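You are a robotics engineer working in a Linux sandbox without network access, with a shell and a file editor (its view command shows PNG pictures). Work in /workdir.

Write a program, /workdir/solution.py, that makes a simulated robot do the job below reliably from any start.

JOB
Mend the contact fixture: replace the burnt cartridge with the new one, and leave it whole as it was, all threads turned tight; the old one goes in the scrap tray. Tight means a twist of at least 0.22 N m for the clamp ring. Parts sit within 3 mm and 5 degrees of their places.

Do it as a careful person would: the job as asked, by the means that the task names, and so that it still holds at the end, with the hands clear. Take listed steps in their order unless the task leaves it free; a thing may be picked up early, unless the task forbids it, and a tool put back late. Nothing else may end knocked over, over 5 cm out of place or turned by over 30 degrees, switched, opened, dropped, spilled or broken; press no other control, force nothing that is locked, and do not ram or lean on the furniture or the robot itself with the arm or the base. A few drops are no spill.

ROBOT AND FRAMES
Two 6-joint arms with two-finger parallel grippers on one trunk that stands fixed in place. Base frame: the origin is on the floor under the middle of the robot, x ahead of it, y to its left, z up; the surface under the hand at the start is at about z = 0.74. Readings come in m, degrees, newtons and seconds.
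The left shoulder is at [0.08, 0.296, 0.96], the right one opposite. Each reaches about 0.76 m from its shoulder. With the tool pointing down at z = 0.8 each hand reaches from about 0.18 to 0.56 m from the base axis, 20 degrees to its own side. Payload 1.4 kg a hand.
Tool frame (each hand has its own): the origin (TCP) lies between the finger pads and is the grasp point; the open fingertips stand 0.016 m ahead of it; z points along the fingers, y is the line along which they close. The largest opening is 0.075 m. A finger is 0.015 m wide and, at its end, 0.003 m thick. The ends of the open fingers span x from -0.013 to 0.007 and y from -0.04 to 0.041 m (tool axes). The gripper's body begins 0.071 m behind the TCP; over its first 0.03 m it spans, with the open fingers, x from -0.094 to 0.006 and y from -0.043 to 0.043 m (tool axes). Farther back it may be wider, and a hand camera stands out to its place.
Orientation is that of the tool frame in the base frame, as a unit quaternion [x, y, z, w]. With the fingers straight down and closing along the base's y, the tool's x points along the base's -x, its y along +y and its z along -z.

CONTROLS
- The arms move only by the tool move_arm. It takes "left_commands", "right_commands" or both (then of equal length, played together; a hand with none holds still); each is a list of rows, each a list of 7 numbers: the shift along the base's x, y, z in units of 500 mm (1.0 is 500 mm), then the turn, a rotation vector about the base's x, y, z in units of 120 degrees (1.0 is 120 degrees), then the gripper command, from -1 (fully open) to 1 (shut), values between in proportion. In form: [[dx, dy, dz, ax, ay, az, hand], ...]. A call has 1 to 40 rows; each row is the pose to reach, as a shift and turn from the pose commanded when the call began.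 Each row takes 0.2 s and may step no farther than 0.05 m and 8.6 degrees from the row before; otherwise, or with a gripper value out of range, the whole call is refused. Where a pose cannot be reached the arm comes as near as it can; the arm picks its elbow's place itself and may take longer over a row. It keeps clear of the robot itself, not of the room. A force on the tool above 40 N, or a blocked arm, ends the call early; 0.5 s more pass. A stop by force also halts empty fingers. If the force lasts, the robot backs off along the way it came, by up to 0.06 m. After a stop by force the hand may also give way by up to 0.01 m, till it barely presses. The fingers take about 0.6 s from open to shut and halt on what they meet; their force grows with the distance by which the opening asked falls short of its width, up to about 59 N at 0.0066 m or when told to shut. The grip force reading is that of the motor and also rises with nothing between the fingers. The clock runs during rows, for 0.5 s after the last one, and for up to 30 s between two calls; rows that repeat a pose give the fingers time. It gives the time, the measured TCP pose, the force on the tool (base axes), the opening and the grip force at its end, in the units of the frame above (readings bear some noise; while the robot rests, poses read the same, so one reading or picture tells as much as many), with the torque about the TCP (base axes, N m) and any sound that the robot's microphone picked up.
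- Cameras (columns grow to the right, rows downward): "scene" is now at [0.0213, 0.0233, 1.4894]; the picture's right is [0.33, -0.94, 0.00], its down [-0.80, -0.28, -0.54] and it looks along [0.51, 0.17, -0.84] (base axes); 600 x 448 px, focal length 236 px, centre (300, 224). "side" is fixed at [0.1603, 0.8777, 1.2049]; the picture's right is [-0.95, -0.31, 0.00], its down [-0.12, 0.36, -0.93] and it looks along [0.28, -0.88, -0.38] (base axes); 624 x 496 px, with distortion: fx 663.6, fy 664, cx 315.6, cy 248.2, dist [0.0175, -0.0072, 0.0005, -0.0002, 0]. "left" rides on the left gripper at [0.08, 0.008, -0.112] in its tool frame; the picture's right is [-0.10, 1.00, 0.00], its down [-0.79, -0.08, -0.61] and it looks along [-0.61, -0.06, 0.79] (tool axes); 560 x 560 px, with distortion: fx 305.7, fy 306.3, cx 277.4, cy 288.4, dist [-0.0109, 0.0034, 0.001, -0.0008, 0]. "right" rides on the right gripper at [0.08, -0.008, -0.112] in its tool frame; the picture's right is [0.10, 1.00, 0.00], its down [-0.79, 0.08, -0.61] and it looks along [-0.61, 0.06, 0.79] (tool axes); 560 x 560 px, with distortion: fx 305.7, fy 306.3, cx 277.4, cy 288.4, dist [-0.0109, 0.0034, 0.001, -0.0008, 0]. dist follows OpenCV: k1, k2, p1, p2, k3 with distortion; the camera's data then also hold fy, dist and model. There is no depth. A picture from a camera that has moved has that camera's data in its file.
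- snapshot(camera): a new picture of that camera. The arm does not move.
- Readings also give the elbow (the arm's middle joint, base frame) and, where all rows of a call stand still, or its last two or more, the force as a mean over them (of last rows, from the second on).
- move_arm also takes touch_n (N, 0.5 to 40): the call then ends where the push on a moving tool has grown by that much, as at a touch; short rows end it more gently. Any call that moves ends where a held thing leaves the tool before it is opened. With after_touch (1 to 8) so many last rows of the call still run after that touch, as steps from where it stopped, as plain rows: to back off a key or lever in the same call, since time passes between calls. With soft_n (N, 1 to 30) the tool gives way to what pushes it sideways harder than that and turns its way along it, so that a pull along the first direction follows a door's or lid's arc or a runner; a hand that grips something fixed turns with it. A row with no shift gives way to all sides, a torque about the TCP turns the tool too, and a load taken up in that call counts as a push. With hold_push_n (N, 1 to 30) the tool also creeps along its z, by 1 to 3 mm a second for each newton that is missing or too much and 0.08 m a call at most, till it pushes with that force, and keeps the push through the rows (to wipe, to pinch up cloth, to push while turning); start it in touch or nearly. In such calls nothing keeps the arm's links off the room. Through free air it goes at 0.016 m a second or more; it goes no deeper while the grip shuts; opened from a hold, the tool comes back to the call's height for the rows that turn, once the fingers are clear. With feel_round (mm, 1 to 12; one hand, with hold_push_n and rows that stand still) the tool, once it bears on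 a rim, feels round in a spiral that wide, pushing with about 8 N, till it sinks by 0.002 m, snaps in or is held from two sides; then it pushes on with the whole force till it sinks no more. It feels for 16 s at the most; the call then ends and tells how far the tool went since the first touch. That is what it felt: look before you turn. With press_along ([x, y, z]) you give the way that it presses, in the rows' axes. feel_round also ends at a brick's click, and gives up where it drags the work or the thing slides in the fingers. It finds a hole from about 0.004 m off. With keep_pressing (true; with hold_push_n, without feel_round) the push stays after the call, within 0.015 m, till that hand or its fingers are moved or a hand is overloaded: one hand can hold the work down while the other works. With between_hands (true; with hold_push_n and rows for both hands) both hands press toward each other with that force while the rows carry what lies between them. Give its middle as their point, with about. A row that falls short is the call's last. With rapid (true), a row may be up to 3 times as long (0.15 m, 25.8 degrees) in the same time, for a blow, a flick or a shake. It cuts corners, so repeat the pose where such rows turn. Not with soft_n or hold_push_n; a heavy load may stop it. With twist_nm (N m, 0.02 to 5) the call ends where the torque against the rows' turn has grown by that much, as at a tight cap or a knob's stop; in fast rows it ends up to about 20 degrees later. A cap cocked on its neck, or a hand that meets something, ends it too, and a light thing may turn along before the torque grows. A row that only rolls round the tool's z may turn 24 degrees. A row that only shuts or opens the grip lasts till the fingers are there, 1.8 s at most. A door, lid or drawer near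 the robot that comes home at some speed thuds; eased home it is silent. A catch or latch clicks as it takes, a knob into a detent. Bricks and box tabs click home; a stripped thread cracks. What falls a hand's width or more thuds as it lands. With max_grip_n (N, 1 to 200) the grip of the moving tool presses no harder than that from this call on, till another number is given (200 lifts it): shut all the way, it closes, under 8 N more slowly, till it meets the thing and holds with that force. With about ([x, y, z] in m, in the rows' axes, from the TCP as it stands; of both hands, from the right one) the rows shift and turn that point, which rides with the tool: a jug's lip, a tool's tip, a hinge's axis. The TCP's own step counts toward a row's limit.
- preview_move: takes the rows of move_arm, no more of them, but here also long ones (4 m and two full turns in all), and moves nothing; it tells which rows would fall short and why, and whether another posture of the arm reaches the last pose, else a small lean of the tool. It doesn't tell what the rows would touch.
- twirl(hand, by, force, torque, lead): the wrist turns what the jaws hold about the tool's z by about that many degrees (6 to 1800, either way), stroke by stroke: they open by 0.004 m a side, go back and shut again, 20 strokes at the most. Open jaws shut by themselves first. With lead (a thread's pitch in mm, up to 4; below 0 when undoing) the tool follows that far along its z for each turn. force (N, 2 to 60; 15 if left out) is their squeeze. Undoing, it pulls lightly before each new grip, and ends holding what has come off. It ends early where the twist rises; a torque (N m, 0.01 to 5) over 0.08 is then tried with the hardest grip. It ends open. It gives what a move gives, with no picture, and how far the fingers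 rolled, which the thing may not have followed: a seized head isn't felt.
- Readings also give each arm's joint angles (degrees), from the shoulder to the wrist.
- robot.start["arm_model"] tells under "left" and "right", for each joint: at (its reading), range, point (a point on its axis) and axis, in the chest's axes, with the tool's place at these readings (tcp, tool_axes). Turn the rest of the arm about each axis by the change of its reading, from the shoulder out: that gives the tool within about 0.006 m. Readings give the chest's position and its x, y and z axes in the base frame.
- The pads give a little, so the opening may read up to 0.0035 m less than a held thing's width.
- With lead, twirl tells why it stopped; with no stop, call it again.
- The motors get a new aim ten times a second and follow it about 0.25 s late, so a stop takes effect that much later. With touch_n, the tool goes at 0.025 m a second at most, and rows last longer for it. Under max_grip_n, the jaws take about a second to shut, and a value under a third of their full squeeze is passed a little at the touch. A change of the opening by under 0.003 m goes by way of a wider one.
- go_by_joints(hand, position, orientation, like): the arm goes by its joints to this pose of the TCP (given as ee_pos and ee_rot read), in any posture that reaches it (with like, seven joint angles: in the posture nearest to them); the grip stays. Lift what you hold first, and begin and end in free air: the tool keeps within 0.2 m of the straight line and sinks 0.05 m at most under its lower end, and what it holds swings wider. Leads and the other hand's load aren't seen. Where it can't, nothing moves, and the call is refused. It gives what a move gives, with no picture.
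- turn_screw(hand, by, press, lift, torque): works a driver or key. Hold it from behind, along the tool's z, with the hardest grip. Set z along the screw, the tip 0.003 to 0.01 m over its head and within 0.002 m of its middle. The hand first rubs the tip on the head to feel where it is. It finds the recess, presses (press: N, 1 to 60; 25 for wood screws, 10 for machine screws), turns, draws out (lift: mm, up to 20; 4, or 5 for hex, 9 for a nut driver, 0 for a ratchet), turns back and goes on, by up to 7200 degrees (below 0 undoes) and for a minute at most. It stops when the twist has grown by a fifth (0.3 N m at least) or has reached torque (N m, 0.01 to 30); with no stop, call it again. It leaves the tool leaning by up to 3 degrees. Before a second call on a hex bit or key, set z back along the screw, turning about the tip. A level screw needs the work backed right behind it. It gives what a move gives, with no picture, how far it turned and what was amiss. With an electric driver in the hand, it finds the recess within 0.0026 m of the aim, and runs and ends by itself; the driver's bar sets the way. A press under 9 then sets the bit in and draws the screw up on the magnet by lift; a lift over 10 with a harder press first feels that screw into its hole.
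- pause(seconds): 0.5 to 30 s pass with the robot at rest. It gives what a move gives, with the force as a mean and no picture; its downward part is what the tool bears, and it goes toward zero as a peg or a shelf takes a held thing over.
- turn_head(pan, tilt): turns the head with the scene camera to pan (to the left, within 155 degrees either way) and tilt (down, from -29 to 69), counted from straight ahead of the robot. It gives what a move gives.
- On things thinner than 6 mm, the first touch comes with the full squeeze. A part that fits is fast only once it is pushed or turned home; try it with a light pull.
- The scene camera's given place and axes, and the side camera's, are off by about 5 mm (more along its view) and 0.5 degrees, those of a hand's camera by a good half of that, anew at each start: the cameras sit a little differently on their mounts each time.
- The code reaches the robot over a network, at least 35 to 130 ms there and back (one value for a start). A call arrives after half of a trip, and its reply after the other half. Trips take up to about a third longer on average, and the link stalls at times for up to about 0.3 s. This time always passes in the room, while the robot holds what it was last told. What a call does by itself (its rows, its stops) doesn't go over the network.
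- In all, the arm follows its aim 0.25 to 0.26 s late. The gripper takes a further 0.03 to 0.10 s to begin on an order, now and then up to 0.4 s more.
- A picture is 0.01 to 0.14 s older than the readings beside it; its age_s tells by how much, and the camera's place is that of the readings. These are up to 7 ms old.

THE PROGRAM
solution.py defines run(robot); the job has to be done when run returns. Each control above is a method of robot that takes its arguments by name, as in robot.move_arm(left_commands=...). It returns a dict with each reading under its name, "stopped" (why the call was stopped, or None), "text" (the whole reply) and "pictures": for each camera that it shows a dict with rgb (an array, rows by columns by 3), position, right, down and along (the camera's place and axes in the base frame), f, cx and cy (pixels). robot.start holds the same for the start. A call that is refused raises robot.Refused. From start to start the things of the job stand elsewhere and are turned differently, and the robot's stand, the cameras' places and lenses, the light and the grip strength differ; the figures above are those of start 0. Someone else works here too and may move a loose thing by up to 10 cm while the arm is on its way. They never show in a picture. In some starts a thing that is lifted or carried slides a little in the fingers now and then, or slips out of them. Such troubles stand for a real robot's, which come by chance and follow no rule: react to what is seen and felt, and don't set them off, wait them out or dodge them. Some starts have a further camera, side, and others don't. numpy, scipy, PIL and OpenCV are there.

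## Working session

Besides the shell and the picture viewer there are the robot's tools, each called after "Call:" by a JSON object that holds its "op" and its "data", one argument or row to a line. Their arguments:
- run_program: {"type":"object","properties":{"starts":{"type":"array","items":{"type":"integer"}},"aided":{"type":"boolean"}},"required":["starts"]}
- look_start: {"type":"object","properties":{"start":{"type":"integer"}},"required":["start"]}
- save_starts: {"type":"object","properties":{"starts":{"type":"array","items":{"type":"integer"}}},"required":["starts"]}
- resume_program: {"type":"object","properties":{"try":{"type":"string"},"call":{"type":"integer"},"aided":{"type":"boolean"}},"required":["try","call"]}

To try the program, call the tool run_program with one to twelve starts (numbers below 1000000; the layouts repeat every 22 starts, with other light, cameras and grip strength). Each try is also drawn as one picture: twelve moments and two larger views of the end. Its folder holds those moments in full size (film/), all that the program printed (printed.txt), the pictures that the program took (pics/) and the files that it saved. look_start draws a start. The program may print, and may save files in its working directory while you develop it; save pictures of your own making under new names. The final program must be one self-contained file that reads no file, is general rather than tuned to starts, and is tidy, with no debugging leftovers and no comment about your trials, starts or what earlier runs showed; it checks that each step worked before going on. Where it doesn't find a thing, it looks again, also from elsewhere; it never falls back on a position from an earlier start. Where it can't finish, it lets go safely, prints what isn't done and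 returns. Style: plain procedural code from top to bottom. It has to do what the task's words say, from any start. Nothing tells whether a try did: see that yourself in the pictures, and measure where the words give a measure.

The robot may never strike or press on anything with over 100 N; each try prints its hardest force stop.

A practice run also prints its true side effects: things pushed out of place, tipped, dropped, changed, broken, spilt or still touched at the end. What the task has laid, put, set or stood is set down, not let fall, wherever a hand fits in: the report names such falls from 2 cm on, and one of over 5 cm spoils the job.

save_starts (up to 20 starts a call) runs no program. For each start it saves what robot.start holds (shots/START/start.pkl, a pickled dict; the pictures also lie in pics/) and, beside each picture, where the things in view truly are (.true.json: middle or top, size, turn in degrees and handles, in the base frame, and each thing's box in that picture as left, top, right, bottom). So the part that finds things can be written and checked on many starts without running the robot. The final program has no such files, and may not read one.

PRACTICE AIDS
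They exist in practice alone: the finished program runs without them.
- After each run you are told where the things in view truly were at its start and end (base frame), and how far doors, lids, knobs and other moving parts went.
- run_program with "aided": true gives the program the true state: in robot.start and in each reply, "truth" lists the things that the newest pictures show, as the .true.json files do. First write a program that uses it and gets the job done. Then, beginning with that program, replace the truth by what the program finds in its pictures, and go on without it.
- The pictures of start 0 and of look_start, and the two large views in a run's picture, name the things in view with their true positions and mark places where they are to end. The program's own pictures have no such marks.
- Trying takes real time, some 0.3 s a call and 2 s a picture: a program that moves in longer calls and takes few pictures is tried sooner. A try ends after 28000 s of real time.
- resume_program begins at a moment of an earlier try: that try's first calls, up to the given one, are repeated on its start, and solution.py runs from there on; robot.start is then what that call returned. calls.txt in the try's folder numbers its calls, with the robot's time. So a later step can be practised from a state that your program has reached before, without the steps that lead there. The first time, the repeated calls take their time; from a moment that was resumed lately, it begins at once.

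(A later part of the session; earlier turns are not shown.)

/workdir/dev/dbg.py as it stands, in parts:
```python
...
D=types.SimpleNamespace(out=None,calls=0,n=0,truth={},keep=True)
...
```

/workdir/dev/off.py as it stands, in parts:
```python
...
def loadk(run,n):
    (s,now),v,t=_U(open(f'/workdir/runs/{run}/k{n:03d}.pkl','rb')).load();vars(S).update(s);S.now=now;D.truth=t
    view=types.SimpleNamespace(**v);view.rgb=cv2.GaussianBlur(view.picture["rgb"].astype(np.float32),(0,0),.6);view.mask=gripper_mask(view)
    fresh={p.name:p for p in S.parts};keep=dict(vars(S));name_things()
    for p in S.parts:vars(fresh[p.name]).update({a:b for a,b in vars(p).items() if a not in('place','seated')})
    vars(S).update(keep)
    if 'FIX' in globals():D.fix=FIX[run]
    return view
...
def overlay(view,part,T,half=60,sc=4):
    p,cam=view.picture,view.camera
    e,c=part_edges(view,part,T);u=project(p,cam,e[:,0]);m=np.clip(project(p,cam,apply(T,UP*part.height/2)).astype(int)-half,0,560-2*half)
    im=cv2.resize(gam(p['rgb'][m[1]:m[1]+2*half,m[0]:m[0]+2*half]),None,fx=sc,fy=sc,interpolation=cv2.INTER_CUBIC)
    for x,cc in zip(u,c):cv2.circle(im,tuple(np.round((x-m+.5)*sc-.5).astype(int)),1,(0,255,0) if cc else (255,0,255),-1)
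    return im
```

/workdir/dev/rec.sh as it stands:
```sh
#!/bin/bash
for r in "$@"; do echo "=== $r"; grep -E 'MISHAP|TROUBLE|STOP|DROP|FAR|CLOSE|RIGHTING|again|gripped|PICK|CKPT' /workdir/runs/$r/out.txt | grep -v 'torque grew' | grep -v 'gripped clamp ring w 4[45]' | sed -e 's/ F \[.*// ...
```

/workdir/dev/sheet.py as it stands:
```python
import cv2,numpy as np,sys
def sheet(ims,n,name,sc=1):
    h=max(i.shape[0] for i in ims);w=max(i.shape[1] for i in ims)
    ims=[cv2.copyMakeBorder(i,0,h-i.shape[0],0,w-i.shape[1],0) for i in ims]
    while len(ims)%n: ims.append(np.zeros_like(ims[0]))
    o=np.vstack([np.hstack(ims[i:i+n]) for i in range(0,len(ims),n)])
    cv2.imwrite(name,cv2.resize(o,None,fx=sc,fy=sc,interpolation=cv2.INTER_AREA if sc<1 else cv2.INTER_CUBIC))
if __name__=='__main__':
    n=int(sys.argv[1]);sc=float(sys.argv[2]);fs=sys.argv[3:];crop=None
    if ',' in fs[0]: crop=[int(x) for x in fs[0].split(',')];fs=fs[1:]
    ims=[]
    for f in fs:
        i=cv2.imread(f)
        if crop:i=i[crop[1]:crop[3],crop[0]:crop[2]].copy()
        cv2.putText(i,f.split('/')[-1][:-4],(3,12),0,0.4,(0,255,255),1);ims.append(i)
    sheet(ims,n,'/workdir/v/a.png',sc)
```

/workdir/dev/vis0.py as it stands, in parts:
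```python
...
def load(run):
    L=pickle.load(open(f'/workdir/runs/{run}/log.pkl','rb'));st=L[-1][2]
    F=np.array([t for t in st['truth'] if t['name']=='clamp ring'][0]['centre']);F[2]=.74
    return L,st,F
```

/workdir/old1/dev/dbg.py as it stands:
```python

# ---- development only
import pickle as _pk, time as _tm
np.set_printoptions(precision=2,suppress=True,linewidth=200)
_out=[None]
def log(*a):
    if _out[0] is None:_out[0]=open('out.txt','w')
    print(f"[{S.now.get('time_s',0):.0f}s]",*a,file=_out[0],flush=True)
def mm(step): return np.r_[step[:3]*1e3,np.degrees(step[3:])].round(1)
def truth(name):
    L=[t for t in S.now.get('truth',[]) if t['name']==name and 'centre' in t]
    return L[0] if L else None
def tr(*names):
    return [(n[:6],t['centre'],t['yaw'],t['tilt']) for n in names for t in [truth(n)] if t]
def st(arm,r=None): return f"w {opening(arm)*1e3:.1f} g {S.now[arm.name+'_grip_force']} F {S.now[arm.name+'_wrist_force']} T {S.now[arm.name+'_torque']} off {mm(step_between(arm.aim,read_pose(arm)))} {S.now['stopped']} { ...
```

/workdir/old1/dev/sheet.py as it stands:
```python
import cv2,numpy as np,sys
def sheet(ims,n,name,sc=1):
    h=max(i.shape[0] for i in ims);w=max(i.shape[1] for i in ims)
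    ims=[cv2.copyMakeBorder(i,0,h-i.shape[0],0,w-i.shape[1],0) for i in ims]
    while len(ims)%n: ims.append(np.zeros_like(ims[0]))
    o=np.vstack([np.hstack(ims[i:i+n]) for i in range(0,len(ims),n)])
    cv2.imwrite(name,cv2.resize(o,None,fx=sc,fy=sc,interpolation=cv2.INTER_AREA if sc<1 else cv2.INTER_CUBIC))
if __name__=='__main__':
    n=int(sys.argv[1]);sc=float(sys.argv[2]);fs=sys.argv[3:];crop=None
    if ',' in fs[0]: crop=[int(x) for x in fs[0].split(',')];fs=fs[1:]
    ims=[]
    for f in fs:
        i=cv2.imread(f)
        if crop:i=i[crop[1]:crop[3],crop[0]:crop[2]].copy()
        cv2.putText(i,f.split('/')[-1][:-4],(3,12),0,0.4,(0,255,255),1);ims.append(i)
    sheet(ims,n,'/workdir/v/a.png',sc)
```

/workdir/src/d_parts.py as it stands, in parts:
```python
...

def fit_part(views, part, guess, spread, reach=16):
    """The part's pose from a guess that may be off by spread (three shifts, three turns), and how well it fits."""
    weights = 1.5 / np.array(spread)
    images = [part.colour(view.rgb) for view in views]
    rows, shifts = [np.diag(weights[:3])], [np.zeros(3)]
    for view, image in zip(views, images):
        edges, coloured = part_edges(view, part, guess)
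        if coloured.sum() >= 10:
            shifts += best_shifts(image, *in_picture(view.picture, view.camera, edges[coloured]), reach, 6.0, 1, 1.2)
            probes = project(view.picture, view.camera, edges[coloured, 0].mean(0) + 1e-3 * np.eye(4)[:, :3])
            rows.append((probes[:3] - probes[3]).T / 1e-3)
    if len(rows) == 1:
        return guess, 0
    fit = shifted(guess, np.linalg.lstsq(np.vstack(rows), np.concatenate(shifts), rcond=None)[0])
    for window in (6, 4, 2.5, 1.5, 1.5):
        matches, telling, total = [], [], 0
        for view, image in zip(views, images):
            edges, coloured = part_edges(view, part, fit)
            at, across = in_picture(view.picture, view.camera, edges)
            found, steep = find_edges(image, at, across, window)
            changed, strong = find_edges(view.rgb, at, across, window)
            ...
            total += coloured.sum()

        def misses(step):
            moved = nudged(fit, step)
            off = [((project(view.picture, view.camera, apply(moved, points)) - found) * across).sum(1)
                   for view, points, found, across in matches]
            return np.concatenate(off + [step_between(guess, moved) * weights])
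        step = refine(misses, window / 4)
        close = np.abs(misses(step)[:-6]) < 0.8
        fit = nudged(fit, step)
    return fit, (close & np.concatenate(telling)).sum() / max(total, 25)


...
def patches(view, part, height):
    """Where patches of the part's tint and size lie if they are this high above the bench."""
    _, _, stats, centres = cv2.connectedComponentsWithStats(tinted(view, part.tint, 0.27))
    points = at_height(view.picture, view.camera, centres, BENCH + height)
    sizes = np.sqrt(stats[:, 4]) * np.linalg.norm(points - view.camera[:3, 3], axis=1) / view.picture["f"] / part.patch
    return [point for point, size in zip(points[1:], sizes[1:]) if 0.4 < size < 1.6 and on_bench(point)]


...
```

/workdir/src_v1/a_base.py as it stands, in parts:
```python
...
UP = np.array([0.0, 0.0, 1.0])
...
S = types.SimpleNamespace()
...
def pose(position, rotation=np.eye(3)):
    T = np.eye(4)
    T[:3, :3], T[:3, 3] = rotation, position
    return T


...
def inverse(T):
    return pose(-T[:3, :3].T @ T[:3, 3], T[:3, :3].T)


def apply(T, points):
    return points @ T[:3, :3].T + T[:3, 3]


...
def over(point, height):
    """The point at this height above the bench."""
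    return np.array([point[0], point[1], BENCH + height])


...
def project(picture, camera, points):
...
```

```bash
cd /workdir; H=22 W=170 dev/rec.sh 023_start401 023_start402 023_start403 023_start410; grep -H TEXT runs/023_*/out.txt | grep -v -e 408 -e thud | cut -c1-220
```

```text
=== 023_start401
[302s c177] MISHAP the new cartridge is not where it was
[334s c201] FAR new cartridge [((0.67), 'mid [ 8. 89. 20.] tilt 0 top->0 err [-0. 0. 0.] true tilt 0'), ((0.67), 'mid [ 7. 89. 20.] tilt 0 top->0 err [-1. 0. 0.] true til
[350s c206] CLOSE new cartridge 0.85 mid [ 7. 89. 20.] tilt 0 top->0 err [-1. -0. 0.] true tilt 0
[350s c206] CKPT 206 206
[350s c206] PICK new cartridge right 0 22
[364s c215] MISHAP the new cartridge is not where it was
[399s c243] FAR new cartridge [((0.62), 'mid [ 7. 89. 20.] tilt 0 top->0 err [-1. 0. 0.] true tilt 0'), ((0.62), 'mid [ 7. 89. 20.] tilt 0 top->0 err [-1. 0. 0.] true til
[415s c248] CLOSE new cartridge 0.86 mid [ 7. 89. 20.] tilt 0 top->0 err [-1. 0. 0.] true tilt 0
[415s c248] CKPT 248 248
[415s c248] PICK new cartridge right 0 22
[434s c260] gripped new cartridge w 14.5 g 41.6
[464s c282] CKPT 282 282
[464s c282] PICK guide barrel right 0 22
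[479s c290] gripped guide barrel w 23.5 g 45.3
[510s c312] CKPT 312 312
[510s c312] PICK clamp ring right 0 22
[525s c320] gripped clamp ring w 43.9 g 44.5
[526s c321] DROP ('clamp ring', 2) [-110.9 -40.2 18.5] 18
[532s c322] MISHAP the clamp ring slipped out of the fingers
[564s c350] FAR clamp ring [((0.83), 'mid [-103. -44. 9.] tilt 180 top->-147 err [-1. 1. -0.] true tilt 180'), ((0.82), 'mid [-102. -45. 9.] tilt 180 top->-101 err [-0. 0
[584s c355] CLOSE clamp ring 0.87 mid [-102. -45. 9.] tilt 180 top->-82 err [-0. -0. -0.] true tilt 180
[584s c355] CKPT 355 355
=== 023_start402
[229s c132] DROP ('guide barrel', 1) [-2.6 1.2 74.5] 21
[235s c133] MISHAP the guide barrel slipped out of the fingers
[267s c161] FAR guide barrel [((0.51), 'mid [-106. -53. 24.] tilt 0 top->0 err [-0. 0. -0.] true tilt 0'), ((0.5), 'mid [-106. -53. 24.] tilt 0 top->0 err [-0. 0. -0.] tr
[284s c166] CLOSE guide barrel 0.58 mid [-106. -53. 24.] tilt 0 top->0 err [-0. 0. -0.] true tilt 0
[284s c166] CKPT 166 166
[284s c166] PICK burnt cartridge left 0 22
[306s c178] gripped burnt cartridge w 14.5 g 43.0
[325s c194] CKPT 194 194
[325s c194] PICK new cartridge right 0 32
[340s c202] gripped new cartridge w 14.5 g 43.0
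[376s c227] CKPT 227 227
[376s c227] PICK guide barrel left 0 22
[390s c235] gripped guide barrel w 23.5 g 39.8
[420s c258] CKPT 258 258
[420s c258] PICK clamp ring left 0 22
[438s c269] MISHAP the clamp ring is not where it was
[470s c297] FAR clamp ring [((0.8), 'mid [-94. 41. 8.] tilt 0 top->0 err [-0. -1. -1.] true tilt 0'), ((0.8), 'mid [-94. 41. 8.] tilt 0 top->0 err [-0. -1. -1.] true tilt
[486s c302] CLOSE clamp ring 0.88 mid [-94. 41. 8.] tilt 0 top->0 err [-0. -1. -1.] true tilt 0
[486s c302] CKPT 302 302
[486s c302] PICK clamp ring left 0 22
[499s c311] MISHAP the clamp ring is not where it was
[536s c343] FAR clamp ring [((0.81), 'mid [-95. 41. 8.] tilt 0 top->0 err [-1. -1. -1.] true tilt 0'), ((0.81), 'mid [-95. 41. 8.] tilt 0 top->0 err [-1. -1. -1.] true ti
=== 023_start403
[301s c174] MISHAP the new cartridge is not where it was
[332s c198] FAR new cartridge [((0.75), 'mid [ 33. -86. 20.] tilt 0 top->0 err [-0. -0. 0.] true tilt 0'), ((0.5), 'mid [ 38. -84. 8.] tilt 90 top->-156 err [ 5. 2. -12.]
[348s c203] CLOSE new cartridge 0.85 mid [ 33. -86. 20.] tilt 0 top->0 err [-0. -0. 0.] true tilt 0
[348s c203] CKPT 203 203
[348s c203] PICK new cartridge right 0 22
[358s c210] MISHAP the new cartridge is not where it was
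[394s c238] FAR new cartridge [((0.76), 'mid [ 33. -86. 20.] tilt 0 top->0 err [-0. -0. 0.] true tilt 0'), ((0.21), 'mid [-20. -21. 71.] tilt 7 top->-161 err [-53. 65. 51
[410s c243] CLOSE new cartridge 0.84 mid [ 33. -86. 20.] tilt 0 top->0 err [-0. -0. 0.] true tilt 0
[410s c243] CKPT 243 243
[410s c243] PICK new cartridge right 0 22
[423s c251] gripped new cartridge w 14.6 g 42.0
[424s c252] DROP ('new cartridge', 1) [ 30.9 -86.1 14.5] 22
[430s c253] MISHAP the new cartridge slipped out of the fingers
[464s c281] FAR new cartridge [((0.65), 'mid [84. 28. 8.] tilt 90 top->-156 err [ 0. -1. 0.] true tilt 90'), ((0.65), 'mid [84. 28. 8.] tilt 90 top->-155 err [ 0. -1. 0.]
[480s c286] CLOSE new cartridge 0.88 mid [86. 28. 8.] tilt 90 top->-155 err [ 2. -1. 0.] true tilt 90
[480s c286] CKPT 286 286
[480s c286] RIGHTING new cartridge right swing -0 lean 52 z 15 0.016 0 -80.0
[488s c290] again 0.58 [ 1.6 2.7 0. -0. -0. 2.3] mid [88. 30. 8.] tilt 90 top->-153 err [4. 1. 0.] true tilt 90
[497s c297] gripped new cartridge w 14.6 g 42.9
[530s c318] CLOSE new cartridge 0.85 mid [ -97. -160. 20.] tilt 0 top->0 err [-0. -0. 0.] true tilt 0
[530s c318] CKPT 318 318
[530s c318] PICK new cartridge right 0 22
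=== 023_start410
[194s c113] DROP ('clamp ring', 1) [ -0.3 -0.1 103.3] 20
[200s c114] MISHAP the clamp ring slipped out of the fingers
[232s c142] FAR clamp ring [((0.82), 'mid [-80. -33. 8.] tilt 0 top->0 err [-0. 0. -1.] true tilt 0'), ((0.77), 'mid [-80. -33. 8.] tilt 0 top->0 err [ 0. -0. -1.] true t
[248s c147] CLOSE clamp ring 0.83 mid [-80. -33. 8.] tilt 0 top->0 err [ 0. -0. -1.] true tilt 0
[248s c147] CKPT 147 147
[248s c147] PICK guide barrel right 0 22
[263s c157] gripped guide barrel w 23.5 g 44.9
[282s c175] CKPT 175 175
[282s c175] PICK burnt cartridge left 0 27
[298s c183] gripped burnt cartridge w 14.6 g 41.4
[316s c199] CKPT 199 199
[316s c199] PICK new cartridge right 0 22
[334s c209] gripped new cartridge w 14.6 g 41.5
[365s c231] CKPT 231 231
[365s c231] PICK guide barrel right 0 22
[382s c241] gripped guide barrel w 23.5 g 44.4
[414s c265] CKPT 265 265
[414s c265] PICK clamp ring right 0 22
[429s c274] MISHAP the clamp ring is not where it was
[461s c302] FAR clamp ring [((0.81), 'mid [-80. -33. 8.] tilt 0 top->0 err [-0. 0. -1.] true tilt 0'), ((0.76), 'mid [-80. -34. 8.] tilt 0 top->0 err [ 0. -1. -1.] true t
[476s c307] CLOSE clamp ring 0.79 mid [-80. -34. 8.] tilt 0 top->0 err [ 0. -1. -1.] true tilt 0
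[476s c307] CKPT 307 307
runs/023_start406/out.txt:[675s c439] TEXT right hand out of reach, approached as far as the arm can: row 11 (row 11: joint 4 at its end (1 is at the shoulder); short by 0.009 m and 0.0 degrees)
runs/023_start411/out.txt:[349s c201] TEXT left hand out of reach, approached as far as the arm can: row 1 (row 1: the arm can't take that pose from this posture; short by 0.0 m and 3.0 degrees)
```

```bash
cd /workdir; for x in "401 177" "401 215" "402 269" "403 174" "410 274"; do set -- $x; echo "== $1"; grep -B7 -m1 "c$2\] MISHAP" runs/023_start$1/out.txt | sed -e 's/ F \[.*//' -e 's/  */ /g' | cut -c1-150; done; diff <(sed -n '/^def gripper_hulls/,/^def new_view/p' old1/sol_022.py) <(sed -n '/^def gripper_hulls/,/^def new_view/p' src/c_see.py); sed -n '/^def see_again/,/^def grip/p' old1/sol_022.py | head -50
```

```text
== 401
[288s c170] PICK new cartridge right 0 22
[297s c174] look right k33 87 0.98 [ 0.7 0.8 -1. 0. 0. -0.1]
[297s c174] spot new cartridge 0.58 [ 4.6 89. -0.1] err [ 0.4 -0.3 0.4] tilt 0.1/0 chg [-0. -1. -0.1 0.1 -0.1 0. ]
[297s c174] spot new cartridge 0.58 [ 4.6 89. -0.1] err [ 0.4 -0.3 0.4] tilt 0.1/0 chg [-0. -1. -0.1 0.1 -0.1 0. ]
[302s c177] look right k34 85 0.88 [-1. 0.5 -0.7 -0.2 0.2 0.2]
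[302s c177] spot new cartridge 0.47 [ 4.6 89.3 -0.3] err [0.4 0. 0.2] tilt 0.1/0 chg [-0. 0.3 -0.2 0.1 -0.1 0. ]
[302s c177] spot new cartridge 0.47 [ 4.6 89.3 -0.3] err [0.4 0. 0.2] tilt 0.1/0 chg [-0. 0.3 -0.2 0.1 -0.1 0. ]
[302s c177] MISHAP the new cartridge is not where it was
== 401
[360s c213] look right k48 86 0.86 [ 0.3 -1.1 0.1 0. 0.4 0. ]
[360s c213] spot new cartridge 0.64 [ 4.6 89.6 -0.3] err [0.4 0.3 0.2] tilt 0.2/0 chg [-0.1 0.5 -0.2 0.1 -0.1 -0. ]
[360s c213] spot new cartridge 0.64 [ 4.6 89.6 -0.3] err [0.4 0.3 0.2] tilt 0.2/0 chg [-0.1 0.5 -0.2 0.1 -0.1 -0. ]
[360s c213] reach [-1.2 -2.7 -0.9 -0.1 0.7 -0. ] w 44.4 g 0.1
[364s c215] look right k49 83 0.86 [ 0.4 0.2 -0.1 -0.1 -0. 0. ]
[364s c215] spot new cartridge 0.43 [ 4.5 89.4 -0.3] err [0.3 0.1 0.2] tilt 0.2/0 chg [-0.1 -0.3 -0. 0.1 -0.1 0. ]
[364s c215] spot new cartridge 0.43 [ 4.5 89.4 -0.3] err [0.3 0.1 0.2] tilt 0.2/0 chg [-0.1 -0.3 -0. 0.1 -0.1 0. ]
[364s c215] MISHAP the new cartridge is not where it was
== 402
[435s c267] look left k62 96 0.93 [-0.2 0.2 0.4 0.1 0.1 0.1]
[435s c267] spot clamp ring 0.62 [-96. 38.4 0.6] err [-0.6 -0.2 0.1] tilt 0.4/0 chg [ 0.5 -0.3 -0.2 -0.2 -0.3 0. ]
[435s c267] spot clamp ring 0.62 [-96. 38.4 0.6] err [-0.6 -0.2 0.1] tilt 0.4/0 chg [ 0.5 -0.3 -0.2 -0.2 -0.3 0. ]
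[435s c267] reach [ 0.4 -1.2 1.9 -0.2 -0.4 -0. ] w 72.5 g 0.1
[438s c269] look left k63 92 0.88 [-0.3 -0. 0.4 0.1 0.1 0.1]
[438s c269] spot clamp ring 0.54 [-96.7 38. 0.9] err [-1.3 -0.4 0.4] tilt 0.6/0 chg [-0.7 -0.3 0.2 -0.3 -0.5 0. ]
[438s c269] spot clamp ring 0.54 [-96.7 38. 0.8] err [-1.3 -0.5 0.3] tilt 0.6/0 chg [-0.7 -0.3 0.2 -0.4 -0.5 0. ]
[438s c269] MISHAP the clamp ring is not where it was
== 403
[287s c167] PICK new cartridge right 0 22
[296s c171] look right k29 133 0.98 [ 0.3 1.2 0.9 0.4 -0.1 -0.1]
[296s c171] spot new cartridge 0.65 [ 33.3 -86.1 -0.2] err [ 0.5 -0. 0.3] tilt 0.1/0 chg [-0.1 0.3 -0.2 0. -0.1 0. ]
[296s c171] spot new cartridge 0.65 [ 33.3 -86.1 -0.2] err [0.5 0. 0.3] tilt 0.1/0 chg [-0.1 0.3 -0.2 0. -0.1 0. ]
[301s c174] look right k30 100 0.91 [-0.1 1.4 0. 0.1 0.2 0.3]
[301s c174] spot new cartridge 0.53 [ 33.5 -86.1 -0.3] err [ 0.7 -0.1 0.2] tilt 0.1/0 chg [ 0.2 -0. -0.1 0.1 -0.1 0. ]
[301s c174] spot new cartridge 0.53 [ 33.5 -86.1 -0.3] err [ 0.7 -0.1 0.2] tilt 0.1/0 chg [ 0.2 -0. -0.1 0.1 -0.1 0. ]
[301s c174] MISHAP the new cartridge is not where it was
== 410
[426s c272] look right k70 82 0.88 [-0.1 -0.4 0.9 -0.1 0. -0.1]
[426s c272] spot clamp ring 0.59 [-80.5 -34.8 0.3] err [-1.1 -0.3 -0.2] tilt 0.5/0 chg [-0.5 0.1 0.1 -0.1 0.5 0. ]
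[426s c272] spot clamp ring 0.57 [-80.5 -34.9 0.4] err [-1.1 -0.4 -0.1] tilt 0.5/0 chg [-0.4 -0. 0.1 -0. 0.5 0. ]
[426s c272] reach [-0.1 -0.2 2.5 -0.4 -0.2 -0.1] w 72.5 g 0.1
[429s c274] look right k71 83 0.88 [ 0.1 -0.7 0.2 -0.1 0.1 -0.2]
[429s c274] spot clamp ring 0.51 [-80.5 -34.2 0.1] err [-1. 0.3 -0.4] tilt 0.4/0 chg [ 0.1 0.6 -0.3 -0.2 0.4 0. ]
[429s c274] spot clamp ring 0.52 [-80.5 -34.2 0.1] err [-1. 0.3 -0.4] tilt 0.4/0 chg [ 0.1 0.6 -0.3 -0.1 0.4 0. ]
[429s c274] MISHAP the clamp ring is not where it was
4,5c4,5
<     tip = [(0.007, 0, 0.014), (0.007, 0.002, 0.014), (0.0076, 0.005, -0.008), (-0.0085, 0, 0.010), (-0.02, 0, -0.005)]
<     root = [(0.0076, 0, -0.01), (0.0076, 0.005, -0.01), (0.0076, 0.027, -0.062), (0.0076, 0, -0.07), (-0.08, 0, -0.07), (-0.02, 0, -0.005)]
---
>     tip = [(0.007, 0, 0.014), (0.007, 0.002, 0.014), (0.0076, 0.005, -0.008), (-0.0085, 0, 0.013), (-0.02, 0, -0.005)]
>     root = [(0.0076, 0, -0.01), (0.0076, 0.005, -0.01), (0.0076, 0.027, -0.062), (0.0076, 0, -0.07), (-0.093, 0, -0.06), (-0.02, 0, -0.005)]
9c9
<     return hulls + [box * [0.05, 0.055, 0.025] + [-0.044, 0, -0.096], box * 0.015 + arm.given_mount[:3, 3]]
---
>     return hulls + [box * [0.05, 0.055, 0.025] + [-0.044, 0, -0.096], box * 0.013 + apply(arm.given_mount, -0.013 * UP)]
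def see_again(arm, part):
    """Makes sure that a part is still where it was taken to be."""
    view, before = look(arm), part.place[:3, 3]
    if on_fixture(part):
        return
    if not spot_part(view, part):
        part.place = None
        raise Mishap(f"the {part.name} is not where it was")
    if apart(before, part.place[:3, 3]) > 0.015:
        raise Mishap(f"the {part.name} has been moved")


def reach_round(arm, part, heading, lean):
    """Brings the open fingers round a part."""
    go_home(other(arm))
    set_jaws(arm, part.width + 0.028)
    clear = max(top_of_stack() if on_fixture(part) else 0, part.place[2, 3] + part.height) + 0.035
    goal = grasp_pose(part, heading, lean)
    travel(arm, shifted(goal, UP * (clear - goal[2, 3])))
    see_again(arm, part)
    move(arm, shifted(grasp_pose(part, heading, lean), UP * (clear - 0.012 - goal[2, 3])), stride=0.015)
    for _ in range(4):
        move(arm, grasp_pose(part, heading, lean), stride=0.012, settle=True)
        see_again(arm, part)
        dev_note("reach", arm, grasp_pose(part, heading, lean))  #D
        if np.abs(step_between(arm.pose, grasp_pose(part, heading, lean))[:3]).max() < 0.0017:
            break


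def grip(arm, part, force=45):
```

```bash
cd /workdir; python - <<'E'
import glob,re,numpy as np
for run in('019','020','022','023'):
    d={}
    for f in sorted(glob.glob(f'runs/{run}_*/out.txt')):
        t=open(f).read()
        for tag,name,s in re.findall(r'(spot|held2|seated) (\w+) \w+ ([\d.]+) ',t):
            if float(s)>.3:d.setdefault((tag,name),[]).append(float(s))
    print(run,{k[0][:2]+k[1][:3]:np.percentile(v,[5,25,50]).round(2).tolist() for k,v in sorted(d.items())})
E
diff <(sed -n '/^def part_edges/,/^def spot_box/p' old1/sol_022.py) <(sed -n '/^def part_edges/,/^def spot_box/p' src/d_parts.py); diff <(sed -n '/^def behind_cyl/,/^def finger_edges/p' old1/sol_022.py) <(sed -n '/^def behind_cyl/,/^def finger_edges/p' src/c_see.py); sed -n '/^def name_things/,/^def part_edges/p' old1/sol_022.py | head -22
```

```text
019 {'hecla': [0.78, 0.82, 0.86], 'hegui': [0.96, 0.98, 0.99], 'henew': [0.63, 0.7, 0.86], 'secla': [0.66, 0.7, 0.74], 'segui': [0.74, 0.76, 0.8], 'senew': [0.7, 0.74, 0.79], 'spcla': [0.61, 0.7, 0.73], 'spgui': [0.34, 0.94, 0.98], 'spnew': [0.57, 0.73, 0.88]}
020 {'hecla': [0.79, 0.83, 0.88], 'hegui': [0.94, 0.96, 0.98], 'henew': [0.59, 0.72, 0.82], 'secla': [0.63, 0.69, 0.72], 'segui': [0.64, 0.73, 0.83], 'senew': [0.69, 0.7, 0.72], 'spcla': [0.63, 0.7, 0.75], 'spgui': [0.33, 0.9, 0.98], 'spnew': [0.59, 0.73, 0.85]}
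022 {'hecla': [0.76, 0.8, 0.82], 'hegui': [0.91, 0.98, 1.0], 'henew': [0.71, 0.75, 0.81], 'secla': [0.66, 0.68, 0.72], 'segui': [0.69, 0.75, 0.79], 'senew': [0.75, 0.77, 0.77], 'spcla': [0.64, 0.71, 0.78], 'spgui': [0.35, 0.9, 1.0], 'spnew': [0.54, 0.73, 0.86]}
023 {'hecla': [0.72, 0.75, 0.83], 'hegui': [0.85, 0.94, 0.97], 'henew': [0.64, 0.73, 0.8], 'sebur': [1.0, 1.0, 1.0], 'secla': [0.61, 0.65, 0.67], 'segui': [0.74, 0.77, 0.82], 'senew': [0.59, 0.74, 0.76], 'spbur': [0.34, 0.55, 0.78], 'spcla': [0.56, 0.68, 0.75], 'spgui': [0.36, 0.91, 0.98], 'spnew': [0.53, 0.66, 0.86]}
66,67c66,67
< def tinted(view, tint, tolerance):
<     """The pixels of a tint, which is the log of red over green and of green over blue, relative to the mat."""
---
> def shades(view):
>     """For each pixel, relative to the mat and as logarithms: red over green, green over blue, and brightness."""
69,70c69,74
<     off = np.hypot(logs[..., 0] - logs[..., 1] - tint[0], logs[..., 1] - logs[..., 2] - tint[1])
<     return ((off < tolerance) & (view.mask == 0)).astype(np.uint8)
---
>     return np.dstack([logs[..., 0] - logs[..., 1], logs[..., 1] - logs[..., 2], logs.mean(2)])
> 
> 
> def tinted(view, tint, tolerance):
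>     """The pixels of a tint, which is a pair of the first two shades."""
>     return ((np.linalg.norm(shades(view)[..., :2] - tint, axis=2) < tolerance) & (view.mask == 0)).astype(np.uint8)
8,9c8,9
<     enter = np.maximum(np.maximum((-b - root) / a, ends.min(0)), 0)
<     return enter < np.minimum(np.minimum((-b + root) / a, ends.max(0)), 1)
---
>     entry = np.maximum(np.maximum((-b - root) / a, ends.min(0)), 0)
>     return entry < np.minimum(np.minimum((-b + root) / a, ends.max(0)), 1)
def name_things():
    cartridge = dict(solids=[(8, 0, 34), (2, 34, 41)], sides=[(8, 2, 32)], feet=[(7.8, 0.2)], tops=[(7.4, 33.7)], marks=[],
                     grasp=36, width=16, mouth=50, seat=34, patch=23, patch_height=18)
    S.old = new_part("burnt cartridge", dark, (0.35, 0.3), **cartridge)
    S.new = new_part("new cartridge", brass, (0.28, 0.78), **cartridge)
    S.barrel = new_part("guide barrel", red, (0.65, 0.06), solids=[(16.5, 0, 3), (12, 3, 48)], sides=[(12, 8, 45)],
                        feet=[(16.5, 0)], tops=[(11.5, 47.5)], marks=[(8.95, 48), (-5.82, 48)],
                        grasp=36, width=24, mouth=68, seat=50, patch=10, patch_height=48)
    S.ring = new_part("clamp ring", blue, (-0.57, -0.53), solids=[(22.4, 0, 17)], sides=[(22.4, 1.5, 15.5)],
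                      feet=[(22.1, 0.3)], tops=[(21.9, 16.7)], marks=[(12.8, 17)],
                      grasp=17, width=44.5, mouth=86, seat=42, loose=46.5, patch=38, patch_height=10)
    S.parts = [S.old, S.new, S.barrel, S.ring]
    S.tray = types.SimpleNamespace(name="scrap tray", tint=(1.22, 0.16), size=(0.1, 0.13), height=0.028, floor=0.004, place=None)
    S.holder = types.SimpleNamespace(name="spares holder", tint=(0.83, 0.91), size=(0.042, 0.076), height=0.018, place=None)


def part_edges(view, part, T):
```

```bash
cd /workdir; cat > dev/d6.py <<'E'
exec(open('/workdir/dev/off.py').read())
ims=[]
for run,n,name in(('023_start401',34,'new'),('023_start401',49,'new'),('023_start403',30,'new'),('023_start402',63,'ring'),('023_start410',71,'ring')):
    v=loadk(run,n);part=getattr(S,name);fit,sh=fit_part([v],part,pose(over(part.place[:3,3],0)),[.02,.02,.0007,.02,.02,.02]);print(sh)
    im=overlay(v,part,fit,75,2);ims.append(im)
    m=np.clip(project(v.picture,v.camera,apply(fit,UP*part.height/2)).astype(int)-75,0,410);c=part.colour(v.rgb)[m[1]:m[1]+150,m[0]:m[0]+150]
    ims.append(cv2.resize(cv2.cvtColor(cv2.normalize(c,None,0,255,cv2.NORM_MINMAX).astype(np.uint8),cv2.COLOR_GRAY2BGR),None,fx=2,fy=2))
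sheet(ims,4,'v/a.png',1)
E
python dev/d6.py
```

```text
0.4745762711864407
0.43103448275862066
0.5254237288135594
0.5396825396825397
0.5238095238095238
```

View /workdir/v/a.png

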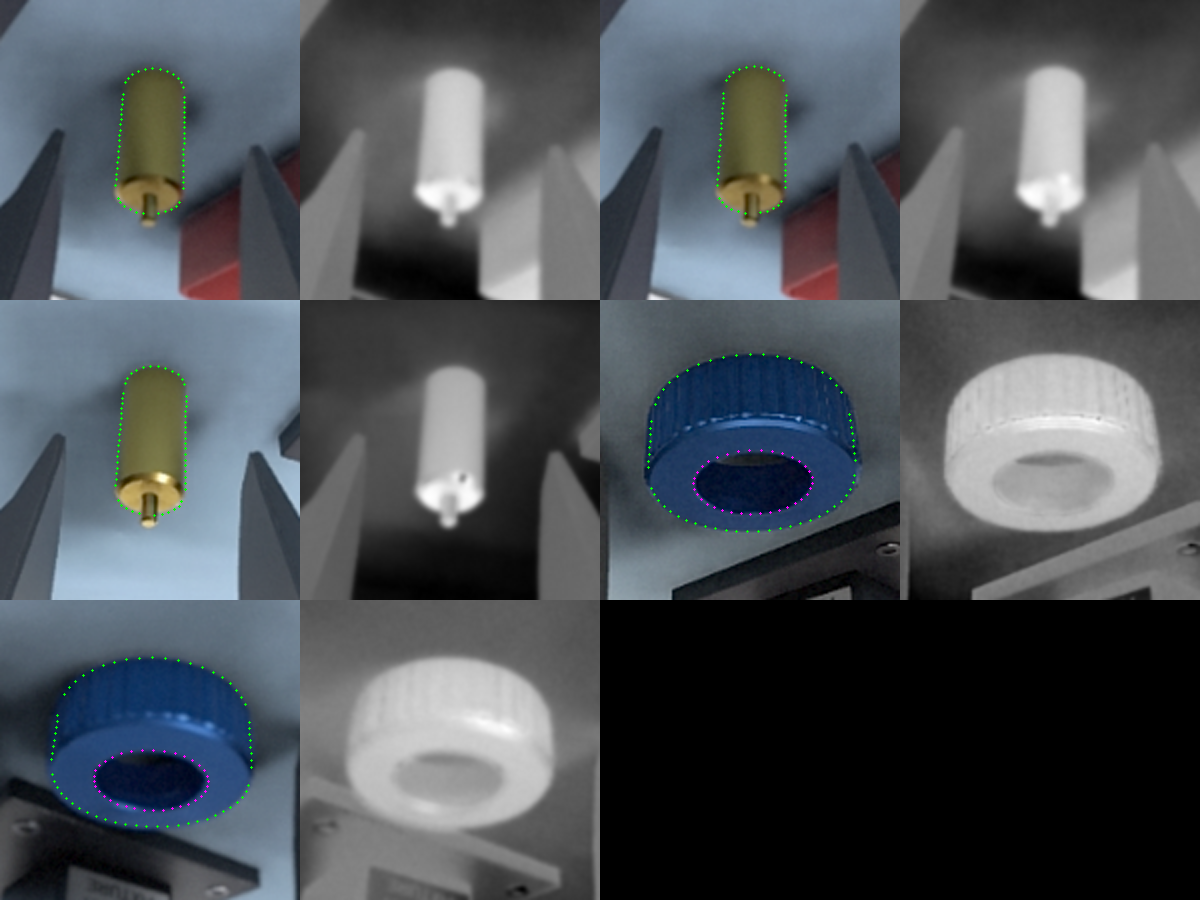

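```bash
cd /workdir; cat > dev/d7.py <<'E'
exec(open('/workdir/dev/off.py').read())
import re,inspect
src=open('/workdir/src/d_parts.py').read();a=src.index('def fit_part');b=src.index('def shades')
exec(src[a:b].replace("close = np.abs(misses(step)[:-6]) < 0.8","miss = np.abs(misses(step)[:-6])").replace("(close & np.concatenate(telling)).sum() / max(total, 25)","[((miss<t) & np.concatenate(telling)).sum() / max(total, 25) for t in (.8,1.2)]").replace("return guess, 0","return guess,[0,0]"))
R={}
for d in sorted(glob.glob('/workdir/runs/023_start4*'))[int(sys.argv[1])::2]:
    run=d.split('/')[-1];t=open(d+'/out.txt').read()
    ks=sorted(set(int(k) for k in re.findall(r'look \w+ k(\d+) .*\n.*(?:spot|scrap|spares)',t)))[:26]
    for n in ks:
        v=loadk(run,n);fix=np.array([.48,round(D.truth['spares holder']['centre'][1]+.18,2),.74]) if 'spares holder' in D.truth else None
        if fix is None:continue
        for part in(S.new,S.barrel,S.ring):
            if part.seated or part in (S.left.held,S.right.held) or part.name not in D.truth:continue
            tr_=D.truth[part.name]
            pts=patches(v,part,part.patch_height)+([] if part.place is None else [part.place[:3,3],part.place[:3,3]+[.03,.03,0]])
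            for p in pts:
                fit,sh=fit_part([v],part,pose(over(p,0)),[.02,.02,.0007 if v.sure else .0025,.02,.02,.02])
                err=np.linalg.norm(apply(inverse(S.fix)@fit,UP*part.height/2)-(np.array(tr_['centre'])-fix))
                dist=np.linalg.norm(fit[:3,3]-v.camera[:3,3])
                R.setdefault((part.name[:5],'true' if err<.006 and tr_['tilt']<5 else 'false'),[]).append(sh+[dist,err])
pickle.dump(R,open(f'/tmp/R{sys.argv[1]}.pkl','wb'))
E
export OMP_NUM_THREADS=1; (python dev/d7.py 0 & python dev/d7.py 1; wait) 2>&1 | tail -5; python - <<'E'
import pickle,numpy as np
np.set_printoptions(precision=2,suppress=True,linewidth=200)
A,B=(pickle.load(open(f'/tmp/R{i}.pkl','rb')) for i in(0,1))
for k in sorted(set(A)|set(B)):
    v=np.array(A.get(k,[])+B.get(k,[]))
    q=[0,3,10,25,50] if k[1]=='true' else [50,90,97,99,100]
    print(k,len(v),np.percentile(v[:,0],q),np.percentile(v[:,1],q))
    if k[1]=='false':print(v[np.argsort(-v[:,1])[:6]].round(3).tolist())
E
```

```text
('clamp', 'false') 224 [0.03 0.13 0.18 0.25 1.  ] [0.06 0.16 0.23 0.28 1.  ]
[[1.0, 1.0, 0.406, 0.006], [0.254, 0.349, 0.266, 0.063], [0.256, 0.282, 0.555, 0.061], [0.25, 0.281, 0.177, 0.006], [0.2, 0.275, 0.583, 0.069], [0.127, 0.238, 0.265, 0.039]]
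('clamp', 'true') 378 [0.   0.   0.   0.25 0.68] [0.   0.   0.   0.25 0.81]
('guide', 'false') 376 [0.12 0.28 0.36 0.4  0.42] [0.16 0.34 0.42 0.46 0.52]
[[0.4, 0.52, 0.281, 0.111], [0.421, 0.5, 0.162, 0.266], [0.283, 0.478, 0.535, 0.315], [0.359, 0.462, 0.163, 0.265], [0.4, 0.46, 0.274, 0.108], [0.38, 0.46, 0.209, 0.059]]
('guide', 'true') 204 [0.   0.   0.   0.   0.93] [0.   0.   0.   0.   0.98]
('new c', 'false') 171 [0.   0.62 0.91 0.97 1.  ] [0.   0.85 0.97 1.   1.  ]
[[0.966, 1.0, 0.423, 0.006], [0.966, 1.0, 0.423, 0.006], [0.723, 1.0, 0.477, 0.007], [1.0, 1.0, 0.284, 0.006], [0.723, 0.979, 0.477, 0.006], [0.914, 0.966, 0.16, 0.007]]
('new c', 'true') 344 [0.   0.   0.   0.63 0.84] [0.   0.   0.   0.82 0.98]
```

```bash
cd /workdir; grep -h held2 runs/022_*/out.txt runs/023_*/out.txt runs/020_*/out.txt runs/019_*/out.txt | awk '{for(i=1;i<=NF;i++) if($i=="held2"){ if ($(i+3)<0.66) print}}' | sed -e 's/  */ /g' | cut -c1-170 | head -30; H=40 W=190 dev/rec.sh 023_start405 023_start411 | grep -v -e CKPT -e FAR
```

```text
[395s c242] held2 guide barrel 0.16 [ 0.5 1.1 89.5] chg [ 1. -0. 6.7 -1.7 0.6 -0. ]
[445s c265] held2 new cartridge 0.63 [-0.8 0.5 71.7] err [ 0.1 -0.7 0.2] tilt 0.5/0 chg [-0.2 -0.4 0.3 0.2 -0.1 -0. ]
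[347s c204] held2 new cartridge 0.65 [-2.8 -2. 68.9] err [0.3 0.4 0.4] tilt 1.2/1 chg [-2. -1.6 2.1 0.1 0. -0. ]
[298s c179] held2 new cartridge 0.59 [-3.2 -4.5 59.5] err [ 0.1 -0.7 0. ] tilt 0.5/1 chg [-1.8 -1.6 1.8 0.6 -0.2 -0. ]
[308s c189] held2 new cartridge 0 [ 0.6 0.4 33.7] err [ 0.6 0.4 -0.8] tilt 0.2/1 chg [0. 0. 0. 0. 0. 0.]
[324s c198] held2 new cartridge 0 [ 0.8 -0.2 33.4] err [ 0.8 -0.2 -0.1] tilt 0.2/0 chg [0. 0. 0. 0. 0. 0.]
[321s c196] held2 new cartridge 0 [ 0.6 0.1 33.8] err [0.6 0. 0.3] tilt 0.1/1 chg [0. 0. 0. 0. 0. 0.]
[314s c191] held2 new cartridge 0 [ 0.3 0.1 33.8] err [ 0.3 0.1 -0.7] tilt 0.3/1 chg [0. 0. 0. 0. 0. 0.]
[322s c199] held2 new cartridge 0 [ 0.4 -0. 34.2] err [ 0.3 -1.1 -0.3] tilt 0.3/0 chg [ 0. 0. 0. -0. 0. 0.]
[315s c191] held2 new cartridge 0 [ 0.9 0.6 32.9] err [ 0.8 0.6 -0.6] tilt 0.2/0 chg [0. 0. 0. 0. 0. 0.]
[305s c177] held2 new cartridge 0.65 [-2.1 0.3 62.3] err [ 0.1 -0.9 0.8] tilt 0.7/0 chg [-0.9 -0.5 1. 0.4 0.2 0. ]
[320s c189] held2 new cartridge 0 [ 0.4 -0.3 35.1] err [ 0.3 -0.3 1.6] tilt 0.3/1 chg [ 0. 0. 0. -0. 0. 0.]
[336s c205] held2 new cartridge 0 [ 0.7 0.3 34.4] err [ 0.6 0.3 -0.1] tilt 0.3/1 chg [ 0. 0. 0. 0. 0. -0.]
[325s c195] held2 new cartridge 0 [ 0.2 -0. 34.2] err [ 0.1 -0. -0.3] tilt 0.4/1 chg [ 0. 0. 0. -0. 0. -0.]
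[335s c195] held2 new cartridge 0 [ 0.8 -0. 34.2] err [0.8 0. 0.7] tilt 0.1/0 chg [0. 0. 0. 0. 0. 0.]
[329s c200] held2 new cartridge 0 [ 0.3 -0.7 34.4] err [ 0.3 -1.8 0.9] tilt 0.3/1 chg [ 0. 0. 0. 0. -0. -0.]
[318s c191] held2 new cartridge 0.58 [-2.4 1.5 61.8] err [ 0.4 -0.4 -0.7] tilt 0.7/1 chg [-1.6 0.8 0.6 -0.5 -0.6 -0. ]
[329s c201] held2 new cartridge 0 [ 0.7 -0.3 33.6] err [ 0.6 -0.3 -0.9] tilt 0.3/1 chg [ 0. 0. 0. 0. -0. 0.]
[360s c208] held2 new cartridge 0 [ 0.2 -0.2 34.2] err [ 0.1 -1.2 0.7] tilt 0.1/1 chg [ 0. 0. 0. 0. -0. -0.]
[335s c202] held2 new cartridge 0 [ 0.4 -0.1 34.3] err [ 0.2 -1.1 -0.2] tilt 0.4/1 chg [0. 0. 0. 0. 0. 0.]
[344s c199] held2 new cartridge 0 [ 1.2 -0.3 34. ] err [ 1.2 -1.2 -0.5] tilt 0.3/1 chg [ 0. 0. 0. -0. -0. -0.]
[316s c186] held2 new cartridge 0.62 [-3.8 -2.6 59.7] err [ 0.3 0.3 -0.8] tilt 0.2/1 chg [-1.7 -1.7 2. 0.3 -0.5 0. ]
[330s c198] held2 new cartridge 0 [ 0.8 0.5 33.6] err [0.5 0.4 0.1] tilt 0.7/0 chg [0. 0. 0. 0. 0. 0.]
[325s c200] held2 new cartridge 0 [ 0.4 -0.1 34. ] err [ 0.4 -1.2 0.5] tilt 0.2/0 chg [0. 0. 0. 0. 0. 0.]
[327s c196] held2 new cartridge 0 [ 0.6 0.2 34. ] err [ 0.5 0.2 -0.5] tilt 0.4/1 chg [0. 0. 0. 0. 0. 0.]
[328s c191] held2 new cartridge 0 [ 0.3 -0.9 34.5] err [ 0.2 -1.9 0. ] tilt 0.3/1 chg [ 0. 0. 0. -0. -0. -0.]
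[316s c196] held2 new cartridge 0 [ 0.5 -0.3 34.4] err [ 0.4 -0.3 0.9] tilt 0.2/1 chg [ 0. 0. 0. -0. 0. -0.]
[322s c196] held2 new cartridge 0 [ 0.6 -0. 33.7] err [ 0.5 -0.2 0.2] tilt 0.3/0 chg [0. 0. 0. 0. 0. 0.]
[333s c198] held2 new cartridge 0 [ 0.5 0.3 33.8] err [0.4 0.1 0.3] tilt 0.7/0 chg [ 0. 0. 0. -0. 0. 0.]
[334s c195] held2 new cartridge 0 [ 0.4 0.2 34.9] err [0.3 0.2 1.4] tilt 0.3/0 chg [0. 0. 0. 0. 0. 0.]
=== 023_start405
[269s c157] DROP ('burnt cartridge', 1) [-2.6 2.1 51.7] 15
[274s c158] MISHAP the burnt cartridge slipped out of the fingers
[324s c191] CLOSE burnt cartridge 0.75 mid [-2. 41. 21.] tilt 180 top->-105 err [ 0. -1. -7.] true tilt 0
[324s c191] RIGHTING burnt cartridge left swing -30 lean 52 z 24 0.016 90 -80.0
[332s c195] again 0.65 [ 1. -3. 0. 0. -0. -9.2] mid [-0. 38. 21.] tilt 180 top->-114 err [ 2. -4. -7.] true tilt 0
[341s c202] STOP left stopped in row 3 (left hand): the force on the tool passed its limit at 40 N (the readings are from after the stop); the commanded pose is now the measured one w 30.0 g
[341s c202] MISHAP the left arm was stopped in row 3 (left hand): the force on the tool passed its limit at 40 N (the readings are from after the stop); the commanded pose is now the measure
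[351s c210] RIGHTING burnt cartridge left swing -30 lean 52 z 24 0.016 90 -80.0
[356s c214] again 0.66 [ 2. -4. 0. -0. -0. -9.2] mid [ 1. 37. 21.] tilt 180 top->-114 err [ 3. -5. -7.] true tilt 0
[367s c221] gripped burnt cartridge w 0.0 g 8.5
[367s c221] MISHAP the fingers missed the burnt cartridge
[419s c254] CLOSE burnt cartridge 0.84 mid [-14. 70. 8.] tilt 90 top->91 err [ 1. -1. 0.] true tilt 90
[419s c254] RIGHTING burnt cartridge left swing 108 lean 4 z 16 0.016 90 80.0
[430s c258] again 0.73 [-0.8 0. 0. -0. 0. -2.3] mid [-14. 70. 8.] tilt 90 top->88 err [ 1. -1. 0.] true tilt 90
[440s c265] gripped burnt cartridge w 14.8 g 41.9
[462s c284] CLOSE burnt cartridge 0.74 mid [-102. 142. 8.] tilt 90 top->71 err [1. 1. 0.] true tilt 90
[462s c284] RIGHTING burnt cartridge left swing 79 lean -32 z 19 0.016 0 80.0
[471s c288] again 0.73 [-1. -2. 0. 0. 0. 0.] mid [-103. 140. 8.] tilt 90 top->71 err [-0. -1. 0.] true tilt 90
[481s c295] gripped burnt cartridge w 0.0 g 45.4
[481s c295] MISHAP the fingers missed the burnt cartridge
[535s c328] CLOSE burnt cartridge 0.7 mid [-100. 141. 8.] tilt 90 top->67 err [1. 1. 0.] true tilt 90
[535s c328] RIGHTING burnt cartridge left swing 75 lean -32 z 19 0.016 0 80.0
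[544s c332] again 0.73 [ 0.8 -2.3 0. 0. -0. 2.3] mid [-100. 139. 8.] tilt 90 top->69 err [ 1. -1. 0.] true tilt 90
[554s c339] gripped burnt cartridge w 0.0 g 45.2
[554s c339] MISHAP the fingers missed the burnt cartridge
[607s c372] CLOSE burnt cartridge 0.7 mid [-99. 140. 8.] tilt 90 top->68 err [-0. 1. 0.] true tilt 90
[607s c372] RIGHTING burnt cartridge left swing 77 lean -32 z 19 0.016 0 80.0
[616s c376] again 0.72 [ 0. -1. 0. 0. 0. 0.] mid [-99. 139. 8.] tilt 90 top->68 err [-0. -0. 0.] true tilt 90
[626s c383] gripped burnt cartridge w 0.0 g 45.4
[626s c383] MISHAP the fingers missed the burnt cartridge
=== 023_start411
[278s c158] DROP ('burnt cartridge', 1) [-2.8 1.7 50.2] 13
[282s c159] MISHAP the burnt cartridge slipped out of the fingers
[329s c188] CLOSE burnt cartridge 0.81 mid [-13. 88. 8.] tilt 90 top->107 err [ 0. -1. -0.] true tilt 90
[329s c188] RIGHTING burnt cartridge left swing -46 lean 52 z 15 0.016 0 -80.0
[336s c192] again 0.77 [-0.8 -2.2 0. 0. 0. -2.3] mid [-13. 86. 8.] tilt 90 top->105 err [ 0. -3. -0.] true tilt 90
[348s c200] gripped burnt cartridge w 0.0 g 10.1
[348s c200] MISHAP the fingers missed the burnt cartridge
[401s c233] CLOSE burnt cartridge 0.8 mid [ 0. 92. 8.] tilt 90 top->108 err [ 0. -0. 0.] true tilt 90
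[401s c233] RIGHTING burnt cartridge left swing -47 lean 46 z 16 0.016 0 -80.0
[408s c237] again 0.71 [-0.8 -2.2 0. 0. -0. -2.3] mid [ 0. 90. 8.] tilt 90 top->106 err [ 0. -2. 0.] true tilt 90
[419s c245] gripped burnt cartridge w 14.4 g 43.5
[449s c264] CLOSE burnt cartridge 0.58 mid [-56. 117. 20.] tilt 0 top->0 err [ 0. -1. 0.] true tilt 0
[449s c264] PICK burnt cartridge left 0 22
[473s c278] gripped burnt cartridge w 14.8 g 36.9
[490s c292] PICK new cartridge right 0 22
[508s c302] gripped new cartridge w 14.4 g 39.3
[542s c326] PICK guide barrel right 0 22
[563s c338] gripped guide barrel w 23.3 g 41.0
[597s c362] PICK clamp ring right 0 27
[742s c434] gripped clamp ring w 43.7 g 40.6
```

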